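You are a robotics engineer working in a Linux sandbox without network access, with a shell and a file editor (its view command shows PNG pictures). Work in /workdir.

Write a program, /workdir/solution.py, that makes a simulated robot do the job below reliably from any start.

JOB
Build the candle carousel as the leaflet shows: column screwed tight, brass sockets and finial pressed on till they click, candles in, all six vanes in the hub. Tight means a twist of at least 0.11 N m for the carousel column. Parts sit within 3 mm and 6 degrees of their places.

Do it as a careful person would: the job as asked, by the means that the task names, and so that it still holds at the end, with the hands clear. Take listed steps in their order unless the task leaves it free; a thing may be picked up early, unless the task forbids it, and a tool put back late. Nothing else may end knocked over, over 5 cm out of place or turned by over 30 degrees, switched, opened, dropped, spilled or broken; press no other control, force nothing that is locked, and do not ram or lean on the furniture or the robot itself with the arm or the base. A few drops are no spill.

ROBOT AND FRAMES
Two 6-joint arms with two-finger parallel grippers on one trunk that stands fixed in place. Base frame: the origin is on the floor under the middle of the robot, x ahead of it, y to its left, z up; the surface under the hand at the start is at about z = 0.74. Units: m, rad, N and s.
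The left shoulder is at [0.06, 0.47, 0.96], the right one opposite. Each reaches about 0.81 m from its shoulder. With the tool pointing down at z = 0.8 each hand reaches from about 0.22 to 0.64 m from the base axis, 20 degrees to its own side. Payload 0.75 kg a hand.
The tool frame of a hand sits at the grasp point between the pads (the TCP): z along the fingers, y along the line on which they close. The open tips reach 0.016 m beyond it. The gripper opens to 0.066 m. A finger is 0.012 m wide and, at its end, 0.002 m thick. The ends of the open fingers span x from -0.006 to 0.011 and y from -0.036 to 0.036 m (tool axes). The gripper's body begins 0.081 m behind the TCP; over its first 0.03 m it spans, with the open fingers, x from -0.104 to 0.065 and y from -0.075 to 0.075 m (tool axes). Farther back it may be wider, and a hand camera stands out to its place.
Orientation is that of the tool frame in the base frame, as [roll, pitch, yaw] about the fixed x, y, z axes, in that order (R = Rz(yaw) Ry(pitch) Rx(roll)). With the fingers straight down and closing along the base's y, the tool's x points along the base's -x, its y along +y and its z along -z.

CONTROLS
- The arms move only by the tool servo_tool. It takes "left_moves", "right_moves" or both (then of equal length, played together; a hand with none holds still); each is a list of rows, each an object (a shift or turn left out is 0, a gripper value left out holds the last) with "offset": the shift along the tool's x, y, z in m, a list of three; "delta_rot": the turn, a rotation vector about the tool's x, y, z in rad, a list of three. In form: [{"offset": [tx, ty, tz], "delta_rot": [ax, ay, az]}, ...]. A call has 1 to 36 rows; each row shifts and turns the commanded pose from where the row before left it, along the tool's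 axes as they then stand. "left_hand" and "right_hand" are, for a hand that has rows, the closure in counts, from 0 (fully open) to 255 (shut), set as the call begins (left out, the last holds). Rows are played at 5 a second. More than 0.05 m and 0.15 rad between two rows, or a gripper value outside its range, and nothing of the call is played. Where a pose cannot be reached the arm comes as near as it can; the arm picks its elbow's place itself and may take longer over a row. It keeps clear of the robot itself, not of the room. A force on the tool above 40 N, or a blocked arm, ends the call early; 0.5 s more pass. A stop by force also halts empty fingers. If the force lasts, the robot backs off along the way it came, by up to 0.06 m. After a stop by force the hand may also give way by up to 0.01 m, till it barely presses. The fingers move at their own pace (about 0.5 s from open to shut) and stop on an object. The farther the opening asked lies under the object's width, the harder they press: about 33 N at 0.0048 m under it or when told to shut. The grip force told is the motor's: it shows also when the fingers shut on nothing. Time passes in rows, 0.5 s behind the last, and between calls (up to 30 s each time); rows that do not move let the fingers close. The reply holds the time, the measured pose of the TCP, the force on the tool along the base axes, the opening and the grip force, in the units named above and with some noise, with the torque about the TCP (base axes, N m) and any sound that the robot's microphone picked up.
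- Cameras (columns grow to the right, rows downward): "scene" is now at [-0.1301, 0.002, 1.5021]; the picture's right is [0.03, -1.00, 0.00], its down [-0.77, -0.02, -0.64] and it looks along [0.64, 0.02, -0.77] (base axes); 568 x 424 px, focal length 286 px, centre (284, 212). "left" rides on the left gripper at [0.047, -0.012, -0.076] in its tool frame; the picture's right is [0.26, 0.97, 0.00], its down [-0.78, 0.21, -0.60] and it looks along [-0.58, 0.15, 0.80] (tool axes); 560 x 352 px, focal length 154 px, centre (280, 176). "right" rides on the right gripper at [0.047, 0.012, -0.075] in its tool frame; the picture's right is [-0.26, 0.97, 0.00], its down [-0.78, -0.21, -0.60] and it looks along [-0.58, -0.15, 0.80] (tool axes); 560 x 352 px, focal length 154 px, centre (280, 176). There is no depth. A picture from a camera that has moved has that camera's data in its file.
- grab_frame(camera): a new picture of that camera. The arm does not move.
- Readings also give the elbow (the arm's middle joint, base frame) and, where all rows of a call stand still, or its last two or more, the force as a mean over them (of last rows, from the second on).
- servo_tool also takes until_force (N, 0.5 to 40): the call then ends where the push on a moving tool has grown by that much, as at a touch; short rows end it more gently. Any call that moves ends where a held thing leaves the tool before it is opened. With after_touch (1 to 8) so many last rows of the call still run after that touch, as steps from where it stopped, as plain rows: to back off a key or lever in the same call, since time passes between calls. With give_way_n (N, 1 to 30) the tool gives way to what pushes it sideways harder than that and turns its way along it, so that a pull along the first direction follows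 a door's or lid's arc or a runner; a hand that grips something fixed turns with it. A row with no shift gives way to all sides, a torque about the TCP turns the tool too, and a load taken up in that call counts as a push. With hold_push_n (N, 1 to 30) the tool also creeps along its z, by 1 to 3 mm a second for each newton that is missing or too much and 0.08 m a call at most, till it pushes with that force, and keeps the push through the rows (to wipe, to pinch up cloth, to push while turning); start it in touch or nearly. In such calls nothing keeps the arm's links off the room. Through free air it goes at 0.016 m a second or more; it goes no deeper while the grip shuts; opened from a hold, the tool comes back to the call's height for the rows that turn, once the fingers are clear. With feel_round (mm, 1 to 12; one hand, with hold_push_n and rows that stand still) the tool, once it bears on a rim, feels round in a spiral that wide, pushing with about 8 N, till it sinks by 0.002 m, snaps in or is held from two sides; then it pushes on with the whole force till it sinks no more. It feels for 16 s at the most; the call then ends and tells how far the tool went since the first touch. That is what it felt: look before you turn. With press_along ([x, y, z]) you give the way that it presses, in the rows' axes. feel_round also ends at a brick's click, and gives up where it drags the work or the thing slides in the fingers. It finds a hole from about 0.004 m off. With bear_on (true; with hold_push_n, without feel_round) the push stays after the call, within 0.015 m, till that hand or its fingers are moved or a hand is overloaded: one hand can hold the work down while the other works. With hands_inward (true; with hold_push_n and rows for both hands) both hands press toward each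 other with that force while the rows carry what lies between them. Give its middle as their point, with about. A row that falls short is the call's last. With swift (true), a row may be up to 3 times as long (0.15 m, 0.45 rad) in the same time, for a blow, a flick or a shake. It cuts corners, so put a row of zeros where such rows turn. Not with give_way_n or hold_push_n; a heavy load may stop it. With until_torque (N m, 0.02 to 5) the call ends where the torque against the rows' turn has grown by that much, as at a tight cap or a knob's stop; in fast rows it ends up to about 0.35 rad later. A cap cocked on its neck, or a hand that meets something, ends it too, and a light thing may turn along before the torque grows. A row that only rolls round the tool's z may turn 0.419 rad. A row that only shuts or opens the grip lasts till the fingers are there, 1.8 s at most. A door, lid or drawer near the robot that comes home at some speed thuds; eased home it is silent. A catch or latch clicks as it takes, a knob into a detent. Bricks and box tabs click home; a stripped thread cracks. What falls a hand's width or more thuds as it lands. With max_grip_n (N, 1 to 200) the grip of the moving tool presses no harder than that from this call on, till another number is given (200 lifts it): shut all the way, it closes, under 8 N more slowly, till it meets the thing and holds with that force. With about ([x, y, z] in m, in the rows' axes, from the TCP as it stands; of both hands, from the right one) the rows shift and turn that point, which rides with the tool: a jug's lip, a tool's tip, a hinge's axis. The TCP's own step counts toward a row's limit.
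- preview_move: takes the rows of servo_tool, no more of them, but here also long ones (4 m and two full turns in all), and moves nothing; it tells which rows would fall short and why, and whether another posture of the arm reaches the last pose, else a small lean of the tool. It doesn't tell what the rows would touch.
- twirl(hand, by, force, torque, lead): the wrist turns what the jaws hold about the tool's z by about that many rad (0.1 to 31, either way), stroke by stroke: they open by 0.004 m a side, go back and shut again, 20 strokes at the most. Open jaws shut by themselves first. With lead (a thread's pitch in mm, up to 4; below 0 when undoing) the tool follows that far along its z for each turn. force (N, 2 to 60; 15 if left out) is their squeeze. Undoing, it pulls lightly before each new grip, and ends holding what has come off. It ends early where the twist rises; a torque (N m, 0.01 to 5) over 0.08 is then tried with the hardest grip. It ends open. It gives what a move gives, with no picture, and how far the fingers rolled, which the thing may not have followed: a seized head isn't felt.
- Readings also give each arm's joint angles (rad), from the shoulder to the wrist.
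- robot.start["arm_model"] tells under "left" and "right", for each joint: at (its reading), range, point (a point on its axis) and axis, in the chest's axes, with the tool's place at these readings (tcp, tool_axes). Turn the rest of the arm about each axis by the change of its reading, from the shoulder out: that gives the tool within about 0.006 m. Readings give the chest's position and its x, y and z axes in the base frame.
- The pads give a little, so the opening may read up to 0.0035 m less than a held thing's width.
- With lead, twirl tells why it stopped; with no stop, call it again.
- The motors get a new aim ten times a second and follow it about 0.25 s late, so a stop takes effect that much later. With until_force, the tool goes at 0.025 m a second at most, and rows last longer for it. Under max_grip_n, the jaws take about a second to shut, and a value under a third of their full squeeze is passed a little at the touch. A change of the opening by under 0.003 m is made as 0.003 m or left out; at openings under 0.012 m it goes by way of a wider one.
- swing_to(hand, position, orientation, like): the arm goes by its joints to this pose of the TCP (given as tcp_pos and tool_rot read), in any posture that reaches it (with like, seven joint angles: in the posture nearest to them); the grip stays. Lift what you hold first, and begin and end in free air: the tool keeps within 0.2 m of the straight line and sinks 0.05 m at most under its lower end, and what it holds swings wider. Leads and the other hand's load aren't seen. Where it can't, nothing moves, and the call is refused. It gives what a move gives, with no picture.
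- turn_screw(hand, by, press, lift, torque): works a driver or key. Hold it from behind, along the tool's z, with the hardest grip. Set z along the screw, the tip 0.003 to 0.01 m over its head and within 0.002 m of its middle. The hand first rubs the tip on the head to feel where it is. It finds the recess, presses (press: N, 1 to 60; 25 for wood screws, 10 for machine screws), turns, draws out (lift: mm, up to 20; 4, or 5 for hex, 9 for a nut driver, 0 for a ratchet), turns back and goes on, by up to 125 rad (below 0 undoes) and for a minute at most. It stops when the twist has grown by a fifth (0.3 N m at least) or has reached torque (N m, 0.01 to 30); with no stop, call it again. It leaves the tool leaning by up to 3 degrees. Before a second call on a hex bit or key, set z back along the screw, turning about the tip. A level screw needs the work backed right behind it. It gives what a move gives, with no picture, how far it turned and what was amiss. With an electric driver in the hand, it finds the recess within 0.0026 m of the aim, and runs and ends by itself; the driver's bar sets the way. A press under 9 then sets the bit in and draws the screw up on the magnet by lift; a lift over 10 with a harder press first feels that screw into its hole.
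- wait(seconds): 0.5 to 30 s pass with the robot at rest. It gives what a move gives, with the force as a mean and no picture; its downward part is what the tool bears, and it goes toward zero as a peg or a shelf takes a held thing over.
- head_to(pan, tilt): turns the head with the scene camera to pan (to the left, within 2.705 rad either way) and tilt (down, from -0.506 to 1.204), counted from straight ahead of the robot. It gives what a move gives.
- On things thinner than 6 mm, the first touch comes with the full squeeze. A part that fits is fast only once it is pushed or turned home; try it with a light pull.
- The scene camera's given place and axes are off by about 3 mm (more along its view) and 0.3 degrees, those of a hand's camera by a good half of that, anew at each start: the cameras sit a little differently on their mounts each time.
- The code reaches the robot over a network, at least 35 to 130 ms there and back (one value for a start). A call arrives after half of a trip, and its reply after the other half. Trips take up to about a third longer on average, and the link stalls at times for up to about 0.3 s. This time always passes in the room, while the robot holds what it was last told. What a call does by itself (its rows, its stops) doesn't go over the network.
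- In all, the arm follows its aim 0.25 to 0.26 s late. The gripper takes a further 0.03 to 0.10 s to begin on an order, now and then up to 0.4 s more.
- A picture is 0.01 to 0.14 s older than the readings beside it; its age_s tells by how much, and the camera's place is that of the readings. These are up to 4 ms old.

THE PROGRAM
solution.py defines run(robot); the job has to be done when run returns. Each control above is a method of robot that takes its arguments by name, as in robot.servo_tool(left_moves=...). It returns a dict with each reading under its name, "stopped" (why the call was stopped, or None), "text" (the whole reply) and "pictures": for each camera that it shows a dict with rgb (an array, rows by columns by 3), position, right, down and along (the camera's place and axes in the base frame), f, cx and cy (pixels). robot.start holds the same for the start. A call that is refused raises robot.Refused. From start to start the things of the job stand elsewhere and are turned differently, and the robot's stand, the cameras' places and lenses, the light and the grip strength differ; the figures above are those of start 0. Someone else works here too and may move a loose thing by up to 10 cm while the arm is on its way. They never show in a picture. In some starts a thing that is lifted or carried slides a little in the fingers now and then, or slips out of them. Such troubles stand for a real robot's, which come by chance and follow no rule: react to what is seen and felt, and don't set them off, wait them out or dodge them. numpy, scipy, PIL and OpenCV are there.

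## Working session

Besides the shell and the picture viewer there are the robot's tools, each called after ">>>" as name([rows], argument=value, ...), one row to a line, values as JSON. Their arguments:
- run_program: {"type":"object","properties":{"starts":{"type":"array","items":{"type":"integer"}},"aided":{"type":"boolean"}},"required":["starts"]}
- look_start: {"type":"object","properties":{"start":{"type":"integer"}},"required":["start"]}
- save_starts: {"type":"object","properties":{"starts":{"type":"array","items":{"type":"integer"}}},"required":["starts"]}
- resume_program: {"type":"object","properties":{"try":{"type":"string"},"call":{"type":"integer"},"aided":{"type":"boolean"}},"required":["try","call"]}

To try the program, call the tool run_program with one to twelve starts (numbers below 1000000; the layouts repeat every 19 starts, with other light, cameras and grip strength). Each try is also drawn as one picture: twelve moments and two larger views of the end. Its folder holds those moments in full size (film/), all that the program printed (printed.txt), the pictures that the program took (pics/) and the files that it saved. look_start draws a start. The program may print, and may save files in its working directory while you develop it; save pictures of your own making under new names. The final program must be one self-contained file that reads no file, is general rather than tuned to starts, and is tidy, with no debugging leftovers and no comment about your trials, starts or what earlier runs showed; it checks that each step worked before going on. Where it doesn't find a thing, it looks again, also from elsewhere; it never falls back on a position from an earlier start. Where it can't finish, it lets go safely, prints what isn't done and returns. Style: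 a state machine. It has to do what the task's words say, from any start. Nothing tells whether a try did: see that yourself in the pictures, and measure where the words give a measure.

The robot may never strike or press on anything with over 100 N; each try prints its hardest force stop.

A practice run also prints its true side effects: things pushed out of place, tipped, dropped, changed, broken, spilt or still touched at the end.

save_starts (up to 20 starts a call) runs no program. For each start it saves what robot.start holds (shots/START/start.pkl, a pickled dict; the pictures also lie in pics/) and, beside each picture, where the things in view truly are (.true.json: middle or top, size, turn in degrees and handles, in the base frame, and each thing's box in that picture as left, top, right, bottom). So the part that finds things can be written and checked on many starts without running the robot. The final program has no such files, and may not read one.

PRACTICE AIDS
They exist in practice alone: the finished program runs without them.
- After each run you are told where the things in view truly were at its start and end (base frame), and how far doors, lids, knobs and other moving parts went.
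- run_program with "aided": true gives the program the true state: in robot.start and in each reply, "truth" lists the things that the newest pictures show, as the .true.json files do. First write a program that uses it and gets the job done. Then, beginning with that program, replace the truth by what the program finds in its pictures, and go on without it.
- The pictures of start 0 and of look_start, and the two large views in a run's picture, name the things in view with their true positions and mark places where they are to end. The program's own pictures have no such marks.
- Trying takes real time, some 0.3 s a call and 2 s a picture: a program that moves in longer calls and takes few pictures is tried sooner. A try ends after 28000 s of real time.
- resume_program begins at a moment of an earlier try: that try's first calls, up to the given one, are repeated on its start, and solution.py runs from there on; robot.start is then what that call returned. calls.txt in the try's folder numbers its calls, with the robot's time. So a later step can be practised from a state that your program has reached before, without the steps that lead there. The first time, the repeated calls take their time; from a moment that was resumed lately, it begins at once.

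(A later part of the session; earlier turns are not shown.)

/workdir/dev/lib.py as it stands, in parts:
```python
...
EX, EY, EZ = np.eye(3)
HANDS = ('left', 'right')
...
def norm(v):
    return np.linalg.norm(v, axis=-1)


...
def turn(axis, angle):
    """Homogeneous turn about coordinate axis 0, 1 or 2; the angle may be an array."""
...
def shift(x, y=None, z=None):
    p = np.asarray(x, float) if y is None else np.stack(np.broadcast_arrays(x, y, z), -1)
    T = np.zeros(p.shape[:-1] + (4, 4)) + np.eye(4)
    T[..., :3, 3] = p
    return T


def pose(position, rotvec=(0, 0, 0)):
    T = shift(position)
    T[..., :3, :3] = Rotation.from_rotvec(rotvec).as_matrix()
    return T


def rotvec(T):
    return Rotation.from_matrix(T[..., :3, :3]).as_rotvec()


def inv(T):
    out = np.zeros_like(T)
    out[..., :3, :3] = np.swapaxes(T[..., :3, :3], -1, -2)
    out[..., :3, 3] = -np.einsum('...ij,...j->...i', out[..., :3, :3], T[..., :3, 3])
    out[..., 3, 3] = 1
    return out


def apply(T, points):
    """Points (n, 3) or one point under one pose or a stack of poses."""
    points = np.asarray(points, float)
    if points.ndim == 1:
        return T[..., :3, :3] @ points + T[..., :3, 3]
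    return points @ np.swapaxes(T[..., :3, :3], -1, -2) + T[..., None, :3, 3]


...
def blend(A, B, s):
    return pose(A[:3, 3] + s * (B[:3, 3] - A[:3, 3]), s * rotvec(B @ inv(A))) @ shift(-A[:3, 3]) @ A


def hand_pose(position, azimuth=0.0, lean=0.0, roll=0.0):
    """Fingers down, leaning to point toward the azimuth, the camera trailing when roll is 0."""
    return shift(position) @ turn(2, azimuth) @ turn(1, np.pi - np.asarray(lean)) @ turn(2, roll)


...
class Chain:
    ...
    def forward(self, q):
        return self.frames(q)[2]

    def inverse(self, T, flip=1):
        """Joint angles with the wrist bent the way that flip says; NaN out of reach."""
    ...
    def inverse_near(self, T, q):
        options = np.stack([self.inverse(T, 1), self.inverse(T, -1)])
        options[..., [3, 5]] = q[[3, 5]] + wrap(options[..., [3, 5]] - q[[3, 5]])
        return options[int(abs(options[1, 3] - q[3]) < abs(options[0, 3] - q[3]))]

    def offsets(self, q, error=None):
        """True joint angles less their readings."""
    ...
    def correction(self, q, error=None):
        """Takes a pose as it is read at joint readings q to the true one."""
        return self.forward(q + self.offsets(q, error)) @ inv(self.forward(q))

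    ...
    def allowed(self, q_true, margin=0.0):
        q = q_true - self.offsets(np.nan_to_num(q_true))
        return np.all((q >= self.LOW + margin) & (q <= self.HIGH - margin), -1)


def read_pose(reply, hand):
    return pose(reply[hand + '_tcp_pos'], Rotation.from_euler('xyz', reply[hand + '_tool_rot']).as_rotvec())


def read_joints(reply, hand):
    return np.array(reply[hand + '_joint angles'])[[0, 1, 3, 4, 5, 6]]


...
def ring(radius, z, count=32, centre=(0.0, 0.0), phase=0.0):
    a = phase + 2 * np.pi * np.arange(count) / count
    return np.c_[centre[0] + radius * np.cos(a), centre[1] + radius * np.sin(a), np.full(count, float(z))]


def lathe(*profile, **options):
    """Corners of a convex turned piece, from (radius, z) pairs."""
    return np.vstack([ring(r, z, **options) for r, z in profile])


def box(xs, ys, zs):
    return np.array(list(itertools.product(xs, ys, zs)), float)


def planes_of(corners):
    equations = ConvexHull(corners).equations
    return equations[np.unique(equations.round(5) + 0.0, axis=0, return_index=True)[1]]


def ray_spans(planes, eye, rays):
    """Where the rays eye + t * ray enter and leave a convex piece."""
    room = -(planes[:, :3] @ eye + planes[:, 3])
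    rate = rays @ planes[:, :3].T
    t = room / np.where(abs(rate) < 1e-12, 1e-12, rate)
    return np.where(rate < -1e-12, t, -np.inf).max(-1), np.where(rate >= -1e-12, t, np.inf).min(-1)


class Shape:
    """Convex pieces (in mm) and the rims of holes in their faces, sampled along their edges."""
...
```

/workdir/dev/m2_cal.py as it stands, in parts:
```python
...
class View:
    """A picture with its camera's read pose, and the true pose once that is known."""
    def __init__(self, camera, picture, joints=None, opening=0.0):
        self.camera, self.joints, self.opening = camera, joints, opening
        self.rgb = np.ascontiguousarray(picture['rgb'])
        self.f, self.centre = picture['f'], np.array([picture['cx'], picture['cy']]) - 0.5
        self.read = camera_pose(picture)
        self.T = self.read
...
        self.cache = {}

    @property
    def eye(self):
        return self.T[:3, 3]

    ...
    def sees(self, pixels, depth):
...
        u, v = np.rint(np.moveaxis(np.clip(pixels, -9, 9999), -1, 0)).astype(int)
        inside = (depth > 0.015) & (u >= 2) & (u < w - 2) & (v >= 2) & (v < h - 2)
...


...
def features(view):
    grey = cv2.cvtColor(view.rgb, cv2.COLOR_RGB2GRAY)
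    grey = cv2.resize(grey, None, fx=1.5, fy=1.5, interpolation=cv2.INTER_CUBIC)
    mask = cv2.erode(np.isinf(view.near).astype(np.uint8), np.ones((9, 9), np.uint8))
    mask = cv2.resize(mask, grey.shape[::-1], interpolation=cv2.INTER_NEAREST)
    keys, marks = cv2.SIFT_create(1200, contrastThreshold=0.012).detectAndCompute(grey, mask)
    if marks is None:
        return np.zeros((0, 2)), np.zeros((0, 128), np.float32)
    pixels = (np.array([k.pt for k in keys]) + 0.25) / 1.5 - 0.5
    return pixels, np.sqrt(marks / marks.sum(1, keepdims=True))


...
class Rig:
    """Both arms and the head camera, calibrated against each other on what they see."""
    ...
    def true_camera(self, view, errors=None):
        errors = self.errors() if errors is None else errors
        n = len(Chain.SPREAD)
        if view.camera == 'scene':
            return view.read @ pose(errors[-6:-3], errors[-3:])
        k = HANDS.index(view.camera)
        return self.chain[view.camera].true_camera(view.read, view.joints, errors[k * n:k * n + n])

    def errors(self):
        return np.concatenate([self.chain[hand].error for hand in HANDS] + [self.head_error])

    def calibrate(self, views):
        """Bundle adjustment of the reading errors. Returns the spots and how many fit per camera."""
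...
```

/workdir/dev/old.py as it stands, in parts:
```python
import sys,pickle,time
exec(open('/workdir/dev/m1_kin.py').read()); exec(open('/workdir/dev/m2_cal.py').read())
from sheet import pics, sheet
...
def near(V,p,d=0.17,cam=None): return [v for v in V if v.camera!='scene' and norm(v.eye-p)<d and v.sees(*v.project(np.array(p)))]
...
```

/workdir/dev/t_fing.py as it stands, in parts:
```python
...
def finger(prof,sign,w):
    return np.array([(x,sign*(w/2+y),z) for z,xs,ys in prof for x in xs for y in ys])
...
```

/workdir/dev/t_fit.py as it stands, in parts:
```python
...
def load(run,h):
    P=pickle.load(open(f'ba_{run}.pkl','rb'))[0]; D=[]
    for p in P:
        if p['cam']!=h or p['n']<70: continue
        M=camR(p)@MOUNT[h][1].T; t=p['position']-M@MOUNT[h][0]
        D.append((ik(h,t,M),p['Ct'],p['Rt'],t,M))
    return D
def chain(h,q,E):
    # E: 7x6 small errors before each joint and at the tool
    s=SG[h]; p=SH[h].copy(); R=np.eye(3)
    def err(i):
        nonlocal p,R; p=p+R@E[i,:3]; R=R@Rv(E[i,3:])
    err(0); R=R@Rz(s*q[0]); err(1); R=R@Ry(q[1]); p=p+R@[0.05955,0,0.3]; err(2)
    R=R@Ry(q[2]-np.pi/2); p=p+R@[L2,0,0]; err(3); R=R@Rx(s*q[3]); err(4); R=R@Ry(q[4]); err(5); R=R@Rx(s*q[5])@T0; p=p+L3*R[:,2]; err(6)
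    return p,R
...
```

View /workdir/v/a.png

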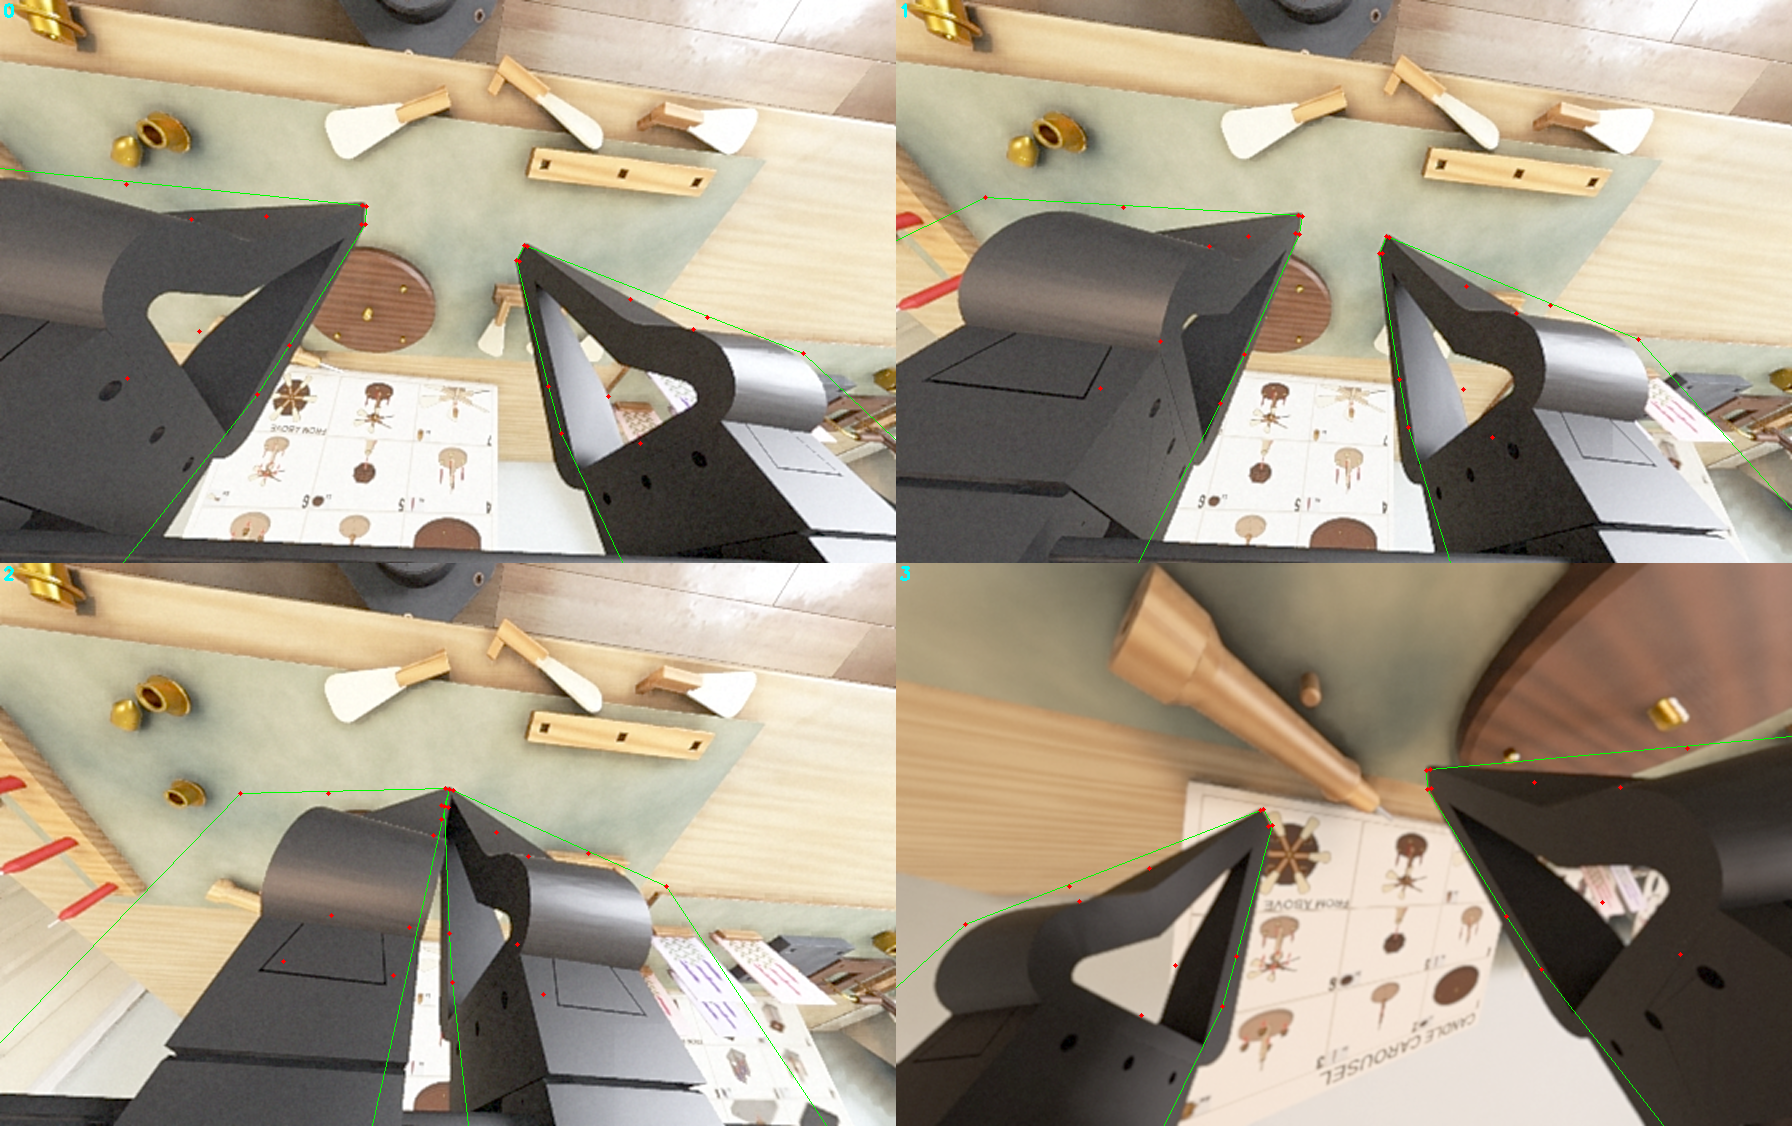

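```bash
cd /workdir/dev; cat > m4_world.py <<'E'

# --------------------------------------------------------------- clearance

class Field:
    """Signed distance to a set of convex pieces (m), tabulated out to a reach."""

    def __init__(self, pieces, step, reach):
        corners = np.vstack(pieces)
        self.low, self.step = corners.min(0) - reach, step
        solid = np.zeros(np.ceil((np.ptp(corners, axis=0) + 2 * reach) / step).astype(int) + 1, bool)
        for piece in pieces:
            block = tuple(slice(int(a), int(b) + 2) for a, b in zip(*(np.array([piece.min(0), piece.max(0)]) - self.low) / step))
            cells = np.moveaxis(np.mgrid[block], 0, -1) * step + self.low
            inside = np.ones(cells.shape[:-1], bool)
            for plane in planes_of(piece):
                inside &= cells @ plane[:3] + plane[3] < 0.45 * step
            solid[block] |= inside
        table = ndimage.distance_transform_edt(~solid) - np.maximum(ndimage.distance_transform_edt(solid) - 1, 0)
        self.table = np.minimum(table * step, reach).astype(np.float32)

    def __call__(self, points):
        index = [np.clip(((points[..., k] - self.low[k]) / self.step + 0.5).astype(np.int32), 0, n - 1)
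                 for k, n in enumerate(self.table.shape)]
        return self.table[tuple(index)]


def skin(pieces, spacing):
    """Points spread over the surfaces of convex pieces."""
    points = []
    for piece in pieces:
        for a, b, c in piece[ConvexHull(piece).simplices]:
            n = int(max(norm(b - a), norm(c - a), norm(c - b)) / spacing * 1.5) + 1
            i, j = np.nonzero(np.add.outer(np.arange(n + 1), np.arange(n + 1)) <= n)
            points.append(a + np.outer(i / n, b - a) + np.outer(j / n, c - a))
    points = np.vstack(list(pieces) + points)
    return points[np.unique(np.rint(points / spacing), axis=0, return_index=True)[1]]


def slabs(*layers):
    return np.vstack([box(xs, ys, (z,)) for z, xs, ys in layers])


class Gripper:
    """The hand's bulk in its tool frame; a finger is given from its tip's inner face outward."""

    TIP = np.array([0.003, 0.0, 0.016])
    WIDEST = 0.066
    FINGER = slabs((16, (-1.2, 7.2), (0, 1.8)), (-50, (-21, 27), (7, 10)), (-33, (-14, 17), (28,)),
                   (-44, (-14, 17), (35,)), (-78, (-16, 20), (9, 30))) / 1000
    BODY = [p / 1000 for p in (
        box((-20, 32), (-77, 77), (-102, -77)),
        slabs((-72, (46, 58), (-24, 24)), (-82, (30, 66), (-24, 24)), (-94, (30, 58), (-24, 24))),
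        slabs((-94, (-102, -92), (-25, 25)), (-120, (-113, -40), (-25, 25)), (-140, (-80, -40), (-25, 25))),
        box((-42, 20), (-27, 27), (-135, -86)), lathe((43, -135), (43, -225), count=12))]
    FOREARM = 0.04

    def __init__(self):
        self.finger, self.body = Field([self.FINGER], 0.001, 0.03), Field(self.BODY, 0.003, 0.04)
        self.finger_planes = planes_of(self.FINGER)
        self.bulk = np.vstack(self.BODY)

    def fingers(self, opening):
        return [(self.FINGER + [0, opening / 2, 0]) * [1, side, 1] for side in (-1, 1)]

    def finger_gap(self, local, opening):
        return self.finger(np.stack([local[..., 0], abs(local[..., 1]) - opening / 2, local[..., 2]], -1))

    def finger_depths(self, view, seat):
        """For each pixel of a hand camera, the depth at which a finger hides what lies beyond."""
        height, width = view.rgb.shape[:2]
        pixels = np.stack(np.meshgrid(np.arange(0.5, width, 2), np.arange(0.5, height, 2)), -1)
        rays = np.dstack([(pixels - view.centre) / view.f, np.ones(pixels.shape[:2])]) @ seat[:3, :3].T
        depth = np.full(pixels.shape[:2], np.inf, np.float32)
        for side in (-1, 1):
            mirror = np.array([1, side, 1])
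            enter, leave = ray_spans(self.finger_planes, seat[:3, 3] * mirror - [0, view.opening / 2, 0], rays * mirror)
            depth = np.where((enter < leave) & (leave > 0), np.minimum(depth, enter), depth)
        depth[-12:] = 0
        return cv2.resize(ndimage.minimum_filter(depth, 3).astype(np.float32), (width, height), interpolation=cv2.INTER_NEAREST)
E
cat > m5_parts.py <<'E'

# ------------------------------------------------------------------- parts

def vane_blade():
    outline = [(36.3, 7.6), (92.5, 18.7), (99.3, 15.85), (103.7, 9.35)]
    flat = np.array([(x, side * y, z) for x, y in outline for side in (-1, 1) for z in (-1.45, 1.45)])
    return apply(shift(0, 0, 5.9) @ turn(0, np.radians(28.5)), flat)


PIN_PLACES = [pose((0.062 * np.cos(a), 0.062 * np.sin(a), 0.018)) for a in np.pi / 4 + np.arange(4) * np.pi / 2]
VANE_PLACES = [turn(2, a) @ shift(0.01635, 0, 0.02) for a in np.arange(6) * np.pi / 3]
SQUARE = np.array([[1, 1, 0], [-1, 1, 0], [-1, -1, 0], [1, -1, 0]])

SHAPES = {
    'foot': Shape([lathe((85, 0), (85, 13.6), (80.8, 18), count=72), lathe((3.9, 18), (3.9, 28.5), (2.8, 29.7), count=12)]
                  + [lathe((2.8, 18), (3.0, 23), (2.0, 24.2), count=12, centre=1000 * T[:2, 3]) for T in PIN_PLACES]),
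    'column': Shape([lathe((15, 0), (15, 14), (11, 20)), lathe((11, 20), (11, 95)), lathe((11, 95), (13.7, 102), (9, 110)),
                     lathe((9, 110), (9, 138)), lathe((8, 138), (8, 140)), lathe((2.25, 140), (2.25, 180.3), count=12)],
                    [(ring(4, 0, 16), -EZ)], 2.0),
    'socket': Shape([lathe((9, 0), (9, 8)), lathe((9, 7), (15, 9.3), (15, 10.3)), lathe((9.85, 10.3), (9.85, 24.9))],
                    [(ring(6.8, 24.9), EZ), (ring(3.1, 0, 16), -EZ)], 1.0),
    'candle': Shape([lathe((6.5, 0), (6.5, 61), (1.8, 71), count=24), lathe((0.9, 71), (0.9, 79), count=6)]),
    'hub': Shape([lathe((27.55, 0), (27.55, 20), count=6, phase=np.pi / 6)],
                 [(apply(T, SQUARE * 0.0039) * 1000, EZ) for T in VANE_PLACES] + [(ring(2.2, 20, 16), EZ)], 1.2),
    'vane': Shape([box((-4.4, 39.7), (-4.9, 4.9), (0, 11.5)), box((-4, 4), (-4, 4), (-13, 0)), vane_blade()]),
    'finial': Shape([lathe((7.6, 0), (7.6, 15.3), (6.15, 19), (2.35, 24), (0.4, 26))], [(ring(3.2, 0, 16), -EZ)], 1.0),
}
E
cat > m6_arm.py <<'E'

# -------------------------------------------------------------------- arms

class Arm:
    """Moves one arm in true joint angles, allowing for reading errors and the joints' play."""

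    STIFFNESS = np.array([45.0, 265.0, 227.0, 30.0, 100.0, 10.0])

    def __init__(self, robot, hand, rig, gripper):
        self.robot, self.hand, self.rig, self.gripper = robot, hand, rig, gripper
        self.chain = rig.chain[hand]
        self.play = np.array([[-3, -32, -9, -7, -9, -7], [3, -4, 4, 7, 5, 7]]) / 1000
        self.heading, self.lag = np.zeros(6), np.zeros(6)
        self.depths = {}
        self.note(robot.start)
        self.aim, self.goal = read_pose(robot.start, hand), self.q

    def note(self, reply):
        self.reply = reply
        self.readings = read_joints(reply, self.hand)
        self.opening = reply[self.hand + '_gripper_width']
        self.force = np.array(reply.get(self.hand + '_mean force', reply[self.hand + '_ft_force']))
        return reply

    @property
    def T(self):
        return self.chain.correction(self.readings) @ read_pose(self.reply, self.hand)

    @property
    def q(self):
        rough = self.readings + self.chain.offsets(self.readings)
        fine = self.chain.inverse_near(self.T, rough)
        return fine if np.all(abs(fine - rough) < 0.01) else rough

    @property
    def seat(self):
        return self.chain.seat @ pose(self.chain.error[6:9], self.chain.error[9:12])

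    def look(self):
        picture = self.robot.grab_frame(camera=self.hand)['pictures'][self.hand]
        view = View(self.hand, picture, self.readings, round(self.opening / 5e-4) * 5e-4)
        view.T = self.rig.true_camera(view)
        if view.opening not in self.depths:
            self.depths[view.opening] = self.gripper.finger_depths(view, self.seat)
        view.near = self.depths[view.opening]
        return view

    def rows(self, aims):
        """Rows that take the commanded pose through these true joint angles."""
        rows = []
        for T in self.chain.forward(aims - self.chain.offsets(aims)):
            start = self.aim
            count = int(max(norm(T[:3, 3] - start[:3, 3]) / 0.048, norm(rotvec(T @ inv(start))) / 0.147)) + 1
            for k in range(count):
                step, self.aim = inv(self.aim), blend(start, T, (k + 1) / count)
                step = step @ self.aim
                rows.append({'offset': step[:3, 3].tolist(), 'delta_rot': rotvec(step).tolist()})
        return rows

    def send(self, rows, opening=None, **options):
        if opening is not None:
            options[self.hand + '_hand'] = int(np.clip(np.interp(opening, [0, 0.0015, 0.066], [255, 252, 0]), 0, 255))
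        for first in range(0, len(rows), 36):
            self.note(self.robot.servo_tool(**{self.hand + '_moves': rows[first:first + 36]}, **options))
            if self.reply['stopped']:
                self.aim, self.goal = read_pose(self.reply, self.hand), self.q
                break
        return self.reply

    def rest(self, count=1, **options):
        return self.send([{'offset': [0, 0, 0]}] * count, **options)

    def follow(self, path, trim=0.0, rest=0, **options):
        """Run along true joint angles through free air, leading each joint by its play."""
        aims, run = [], np.zeros(6)
        for q in path:
            step = q - self.goal
            heading = np.where(abs(step) > 0.0015, np.sign(step), self.heading)
            run = np.where(heading == self.heading, run, 0) + abs(step)
            self.heading, self.goal = heading, q
            self.lag = self.play.mean(0) + 0.45 * heading * np.ptp(self.play, axis=0) + trim
            aims.append(q + self.lag)
        reply = self.send(self.rows(np.array(aims)) + [{'offset': [0, 0, 0]}] * rest, **options)
        lag = aims[-1] - self.q
        if not reply['stopped'] and np.all(abs(lag) < 0.08) and not np.any(trim):
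            for j in np.flatnonzero(run > 0.06):
                edge = int(self.heading[j] > 0)
                self.play[edge, j] += 0.4 * (lag[j] - self.play[edge, j])
        return reply

    def line(self, A, B, step=0.02):
        """True joint angles along the straight way between two poses."""
        count = int(max(norm(B[:3, 3] - A[:3, 3]) / step, norm(rotvec(B @ inv(A))) / 0.12)) + 1
        return self.chain.inverse(np.array([blend(A, B, (k + 1) / count) for k in range(count)]))

    def sweep(self, a, b):
        """True joint angles along the straight way between two postures."""
        fine = a + np.linspace(0, 1, 41)[:, None] * (b - a)
        T = self.chain.forward(fine)
        cost = np.maximum(norm(np.diff(T[:, :3, 3], axis=0)) / 0.04, norm(rotvec(T[1:] @ inv(T[:-1]))) / 0.135)
        cost = np.r_[0, np.cumsum(np.maximum(cost, abs(b - a).max() / 40 / 0.16) + 1e-9)]
        count = int(cost[-1]) + 1
        return a + np.interp(np.arange(1, count + 1) / count * cost[-1], cost, np.linspace(0, 1, 41))[:, None] * (b - a)

    def glide(self, T, step=0.02, **options):
        return self.follow(self.line(self.chain.forward(self.goal), T, step), **options)

    def arrive(self, start, T, within=0.0008, point=Gripper.TIP, tries=4):
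        """Come from a start pose to T the same way each time, trimming the aim until a point
        of the tool frame stands on its mark. Returns by how much it misses."""
        first, last = self.chain.inverse(np.array([start, T]))
        lead_in = np.where(abs(last - first) < 0.01, last - np.where(last < first, -0.01, 0.01) - first, 0)
        path = np.vstack([first, self.line(start, T, 0.012)])
        path += np.outer(np.linspace(1, 0, len(path)) ** 0.5, lead_in)
        trim = np.full(6, 1e-9)
        for attempt in range(tries):
            self.follow(np.vstack([self.line(self.chain.forward(self.goal), self.chain.forward(path[0])), path]), trim, 1)
            miss = apply(self.T, point) - apply(T, point)
            if self.reply['stopped'] or max(norm(miss[:2]), abs(miss[2]) / 2) < within:
                break
            trim = trim + (last - self.q) * (0.8 if attempt else 1)
        self.lag = self.lag + last - self.q
        return miss

    def bear(self, T, force=(0, 0, 0), point=Gripper.TIP, steps=2, rest=1, **options):
        """Go on to T with the lag that the joints now have, bearing on a point with a force."""
        q = self.chain.inverse(T)
        rates = (apply(self.chain.forward(q + 1e-5 * np.eye(6)), point) - apply(T, point)) / 1e-5
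        before = self.chain.inverse_near(self.aim, self.readings)
        before = before + self.chain.offsets(before)
        aim = q + self.lag + rates @ np.asarray(force, float) / self.STIFFNESS
        self.goal = q
        aims = before + np.linspace(0, 1, steps + 1)[1:, None] * (aim - before)
        return self.send(self.rows(aims) + [{'offset': [0, 0, 0]}] * rest, **options)

    def resync(self):
        """Make the commanded pose known again, after calls that have shifted it by themselves."""
        q = self.q + self.play.mean(0)
        q = q - self.chain.offsets(q)
        self.aim, self.goal = self.chain.forward(q), self.q
        self.note(self.robot.swing_to(hand=self.hand, position=self.aim[:3, 3].tolist(), like=np.insert(q, 2, 0).tolist(),
                                      orientation=Rotation.from_matrix(self.aim[:3, :3]).as_euler('xyz').tolist()))
E
python - <<'E'
import re
s=open('/workdir/dev/m2_cal.py').read()
s=s.replace("""        self.usable = np.ones(self.rgb.shape[:2], bool)
        self.cache = {}
""","""        self.near = np.full(self.rgb.shape[:2], np.inf, np.float32)
        self.cache = {}
""")
s=s.replace("""        h, w = self.usable.shape
""","""        h, w = self.near.shape
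""").replace("return inside & self.usable[np.clip(v, 0, h - 1), np.clip(u, 0, w - 1)]","return inside & (depth < self.near[np.clip(v, 0, h - 1), np.clip(u, 0, w - 1)])")
s=s.replace("cv2.erode(view.usable.astype(np.uint8), np.ones((7, 7), np.uint8))","cv2.erode(np.isinf(view.near).astype(np.uint8), np.ones((9, 9), np.uint8))")
open('/workdir/dev/m2_cal.py','w').write(s)
E
cat > rec.py <<'E'

import pickle, time, os, sys
np.set_printoptions(suppress=True, precision=4, linewidth=190)
class Recorder:
    """dev only: counts and logs calls"""
    def __init__(s, robot, n=0):
        s.robot, s.start, s.n, s.Refused = robot, robot.start, n, robot.Refused
        s.f = open('calls.pkl', 'ab'); s.last = robot.start
        if not n: pickle.dump(('start', {}, robot.start), s.f)
    def __getattr__(s, name):
        def call(**k):
            s.n += 1
            try: r = getattr(s.robot, name)(**k)
            except s.Refused as e:
                print('REFUSED', s.n, name, e); pickle.dump((name, k, e.args), s.f); raise
            light = dict(r); light['pictures'] = {c: {**p, 'rgb': cv2.imencode('.png', np.ascontiguousarray(p['rgb']), [cv2.IMWRITE_PNG_COMPRESSION, 1])[1]} for c, p in r.get('pictures', {}).items()}
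            pickle.dump((name, k, light), s.f); s.f.flush()
            if 'left_tcp_pos' in r:
                s.last = r
                extra = [l for l in r['text'].split('\n') if l and not l.startswith(('left', 'right', 'chest', 'head', 't:'))]
                if extra: print(f'   [{s.n} {name} t={r["t"]}]', ' | '.join(extra))
            return r
        return call
def mm(v): return np.round(np.asarray(v) * 1000, 1)
def deg(v): return np.round(np.degrees(v), 1)
E
cat > e7.py <<'E'
def survey_poses(arm,rng):
    s=-arm.chain.side; out=[]
    for x,y,z,az,lean,roll in ((0.30,0.42,0.95,0.0,0.05,0),(0.42,0.42,0.93,0.2,0.1,-0.3),(0.50,0.36,0.94,0,0.25,0.1),(0.50,0.25,0.97,-0.9,0.35,-0.5),(0.44,0.14,0.92,-0.3,0.6,0.6),(0.45,0.06,0.99,-0.8,0.3,0.9),(0.40,0.02,0.91,-1.2,0.5,0.2),(0.36,0.1,0.95,-0.7,0.0,0.7),(0.27,0.08,0.94,-0.2,0.1,0.2),(0.33,0.2,0.90,-0.7,0.6,-0.8),(0.42,0.3,0.91,-1.2,0.5,-0.3),(0.36,0.33,1.0,0.1,0.45,-0.9)):
        q=arm.chain.inverse(hand_pose([x,s*y,z],s*az,lean,-s*roll))
        if arm.chain.allowed(q) and q[4]>0.2: out.append(q)
        else: print('skip',x,y,q)
    return out
def park(arm): arm.follow(arm.sweep(arm.goal,arm.chain.inverse(hand_pose([0.25,-arm.chain.side*0.66,1.05],-arm.chain.side*0.7,0.1))))
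def run(robot):
    robot=Recorder(robot); t0=time.time(); rig=Rig(robot.start); g=Gripper(); arms={h:Arm(robot,h,rig,g) for h in HANDS}; print('setup',time.time()-t0)
    for a in arms.values(): a.resync(); park(a)
    V=[View('scene',robot.grab_frame(camera='scene')['pictures']['scene'])]; V[0].near[285:]=0
    for a in arms.values():
        for q in survey_poses(a,None):
            a.follow(a.sweep(a.goal,q),rest=2); V.append(a.look()); print(a.hand,mm(a.T[:3,3]-a.chain.forward(q)[:3,3]),mm(a.play).ravel())
        park(a)
    t0=time.time(); X,n=rig.calibrate(V); print('cal',time.time()-t0,n,rig.residual,rig.errors())
    for a in arms.values(): a.robot=a.gripper=None; a.goal=a.q
    pickle.dump((rig,arms,V,X,robot.n),open('state.pkl','wb')); print('calls',robot.n)
E
cat m1_kin.py m2_cal.py m3_shape.py m4_world.py m5_parts.py m6_arm.py rec.py > lib.py; cat > /tmp/t.py <<'E'
exec(open('/workdir/dev/lib.py').read()); exec(open('/workdir/dev/e7.py').read())
st=pickle.load(open('/workdir/shots/6/start.pkl','rb'))
class R: start=st
t0=time.time(); g=Gripper(); print(time.time()-t0); rig=Rig(st)
for h in HANDS:
    a=Arm(R,h,rig,g); print(np.array(survey_poses(a,None)))
E
python /tmp/t.py
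```

```text
0.2534613609313965
[[ 0.2131 -0.3349  2.2928 -0.0117  1.1348  0.2178]
 [ 0.1566  0.0465  1.9651 -0.0405  1.0366  0.0756]
 [ 0.274   0.2248  1.7054 -0.0811  0.972   0.4117]
 [ 0.3958  0.2798  1.5407  0.1956  1.0204 -1.0815]
 [ 0.828   0.2821  1.7992 -0.5334  0.5937  1.5037]
 [ 0.8112  0.5462  1.0394 -0.0035  1.256   0.9118]
 [ 0.8679  0.4902  1.4604  0.237   0.7283 -0.2722]
 [ 0.8891  0.4396  1.3197  0.      1.3822  0.8891]
 [ 1.1121  0.2956  1.5825 -0.0847  1.2034  1.1402]
 [ 0.8204 -0.0522  2.3427 -0.2636  0.2632 -0.4456]
 [ 0.2424  0.091   2.0739  0.6003  0.7672 -1.6528]
 [ 0.6076 -0.2867  2.1434 -0.3516  0.963  -0.0372]]
[[ 0.2148 -0.3346  2.2926 -0.0118  1.1348  0.2195]
 [ 0.1577  0.0467  1.9649 -0.0406  1.0367  0.0768]
 [ 0.275   0.2251  1.7049 -0.0814  0.9722  0.4128]
 [ 0.3966  0.2803  1.5399  0.1953  1.0205 -1.0804]
 [ 0.8286  0.283   1.7979 -0.5334  0.5944  1.5042]
 [ 0.8117  0.5475  1.0373 -0.0036  1.2569  0.9123]
 [ 0.8685  0.4911  1.4588  0.2365  0.7289 -0.2712]
 [ 0.8896  0.4407  1.3179  0.      1.3829  0.8896]
 [ 1.1125  0.2967  1.5807 -0.0847  1.204   1.1405]
 [ 0.8214 -0.0514  2.3417 -0.2655  0.2636 -0.4429]
 [ 0.2435  0.0912  2.0736  0.6001  0.7667 -1.6516]
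 [ 0.6089 -0.286   2.1427 -0.3521  0.9633 -0.0358]]
```

```bash
cd /workdir/dev; cat lib.py e7.py > ../solution.py
```

```text
(no output)
```

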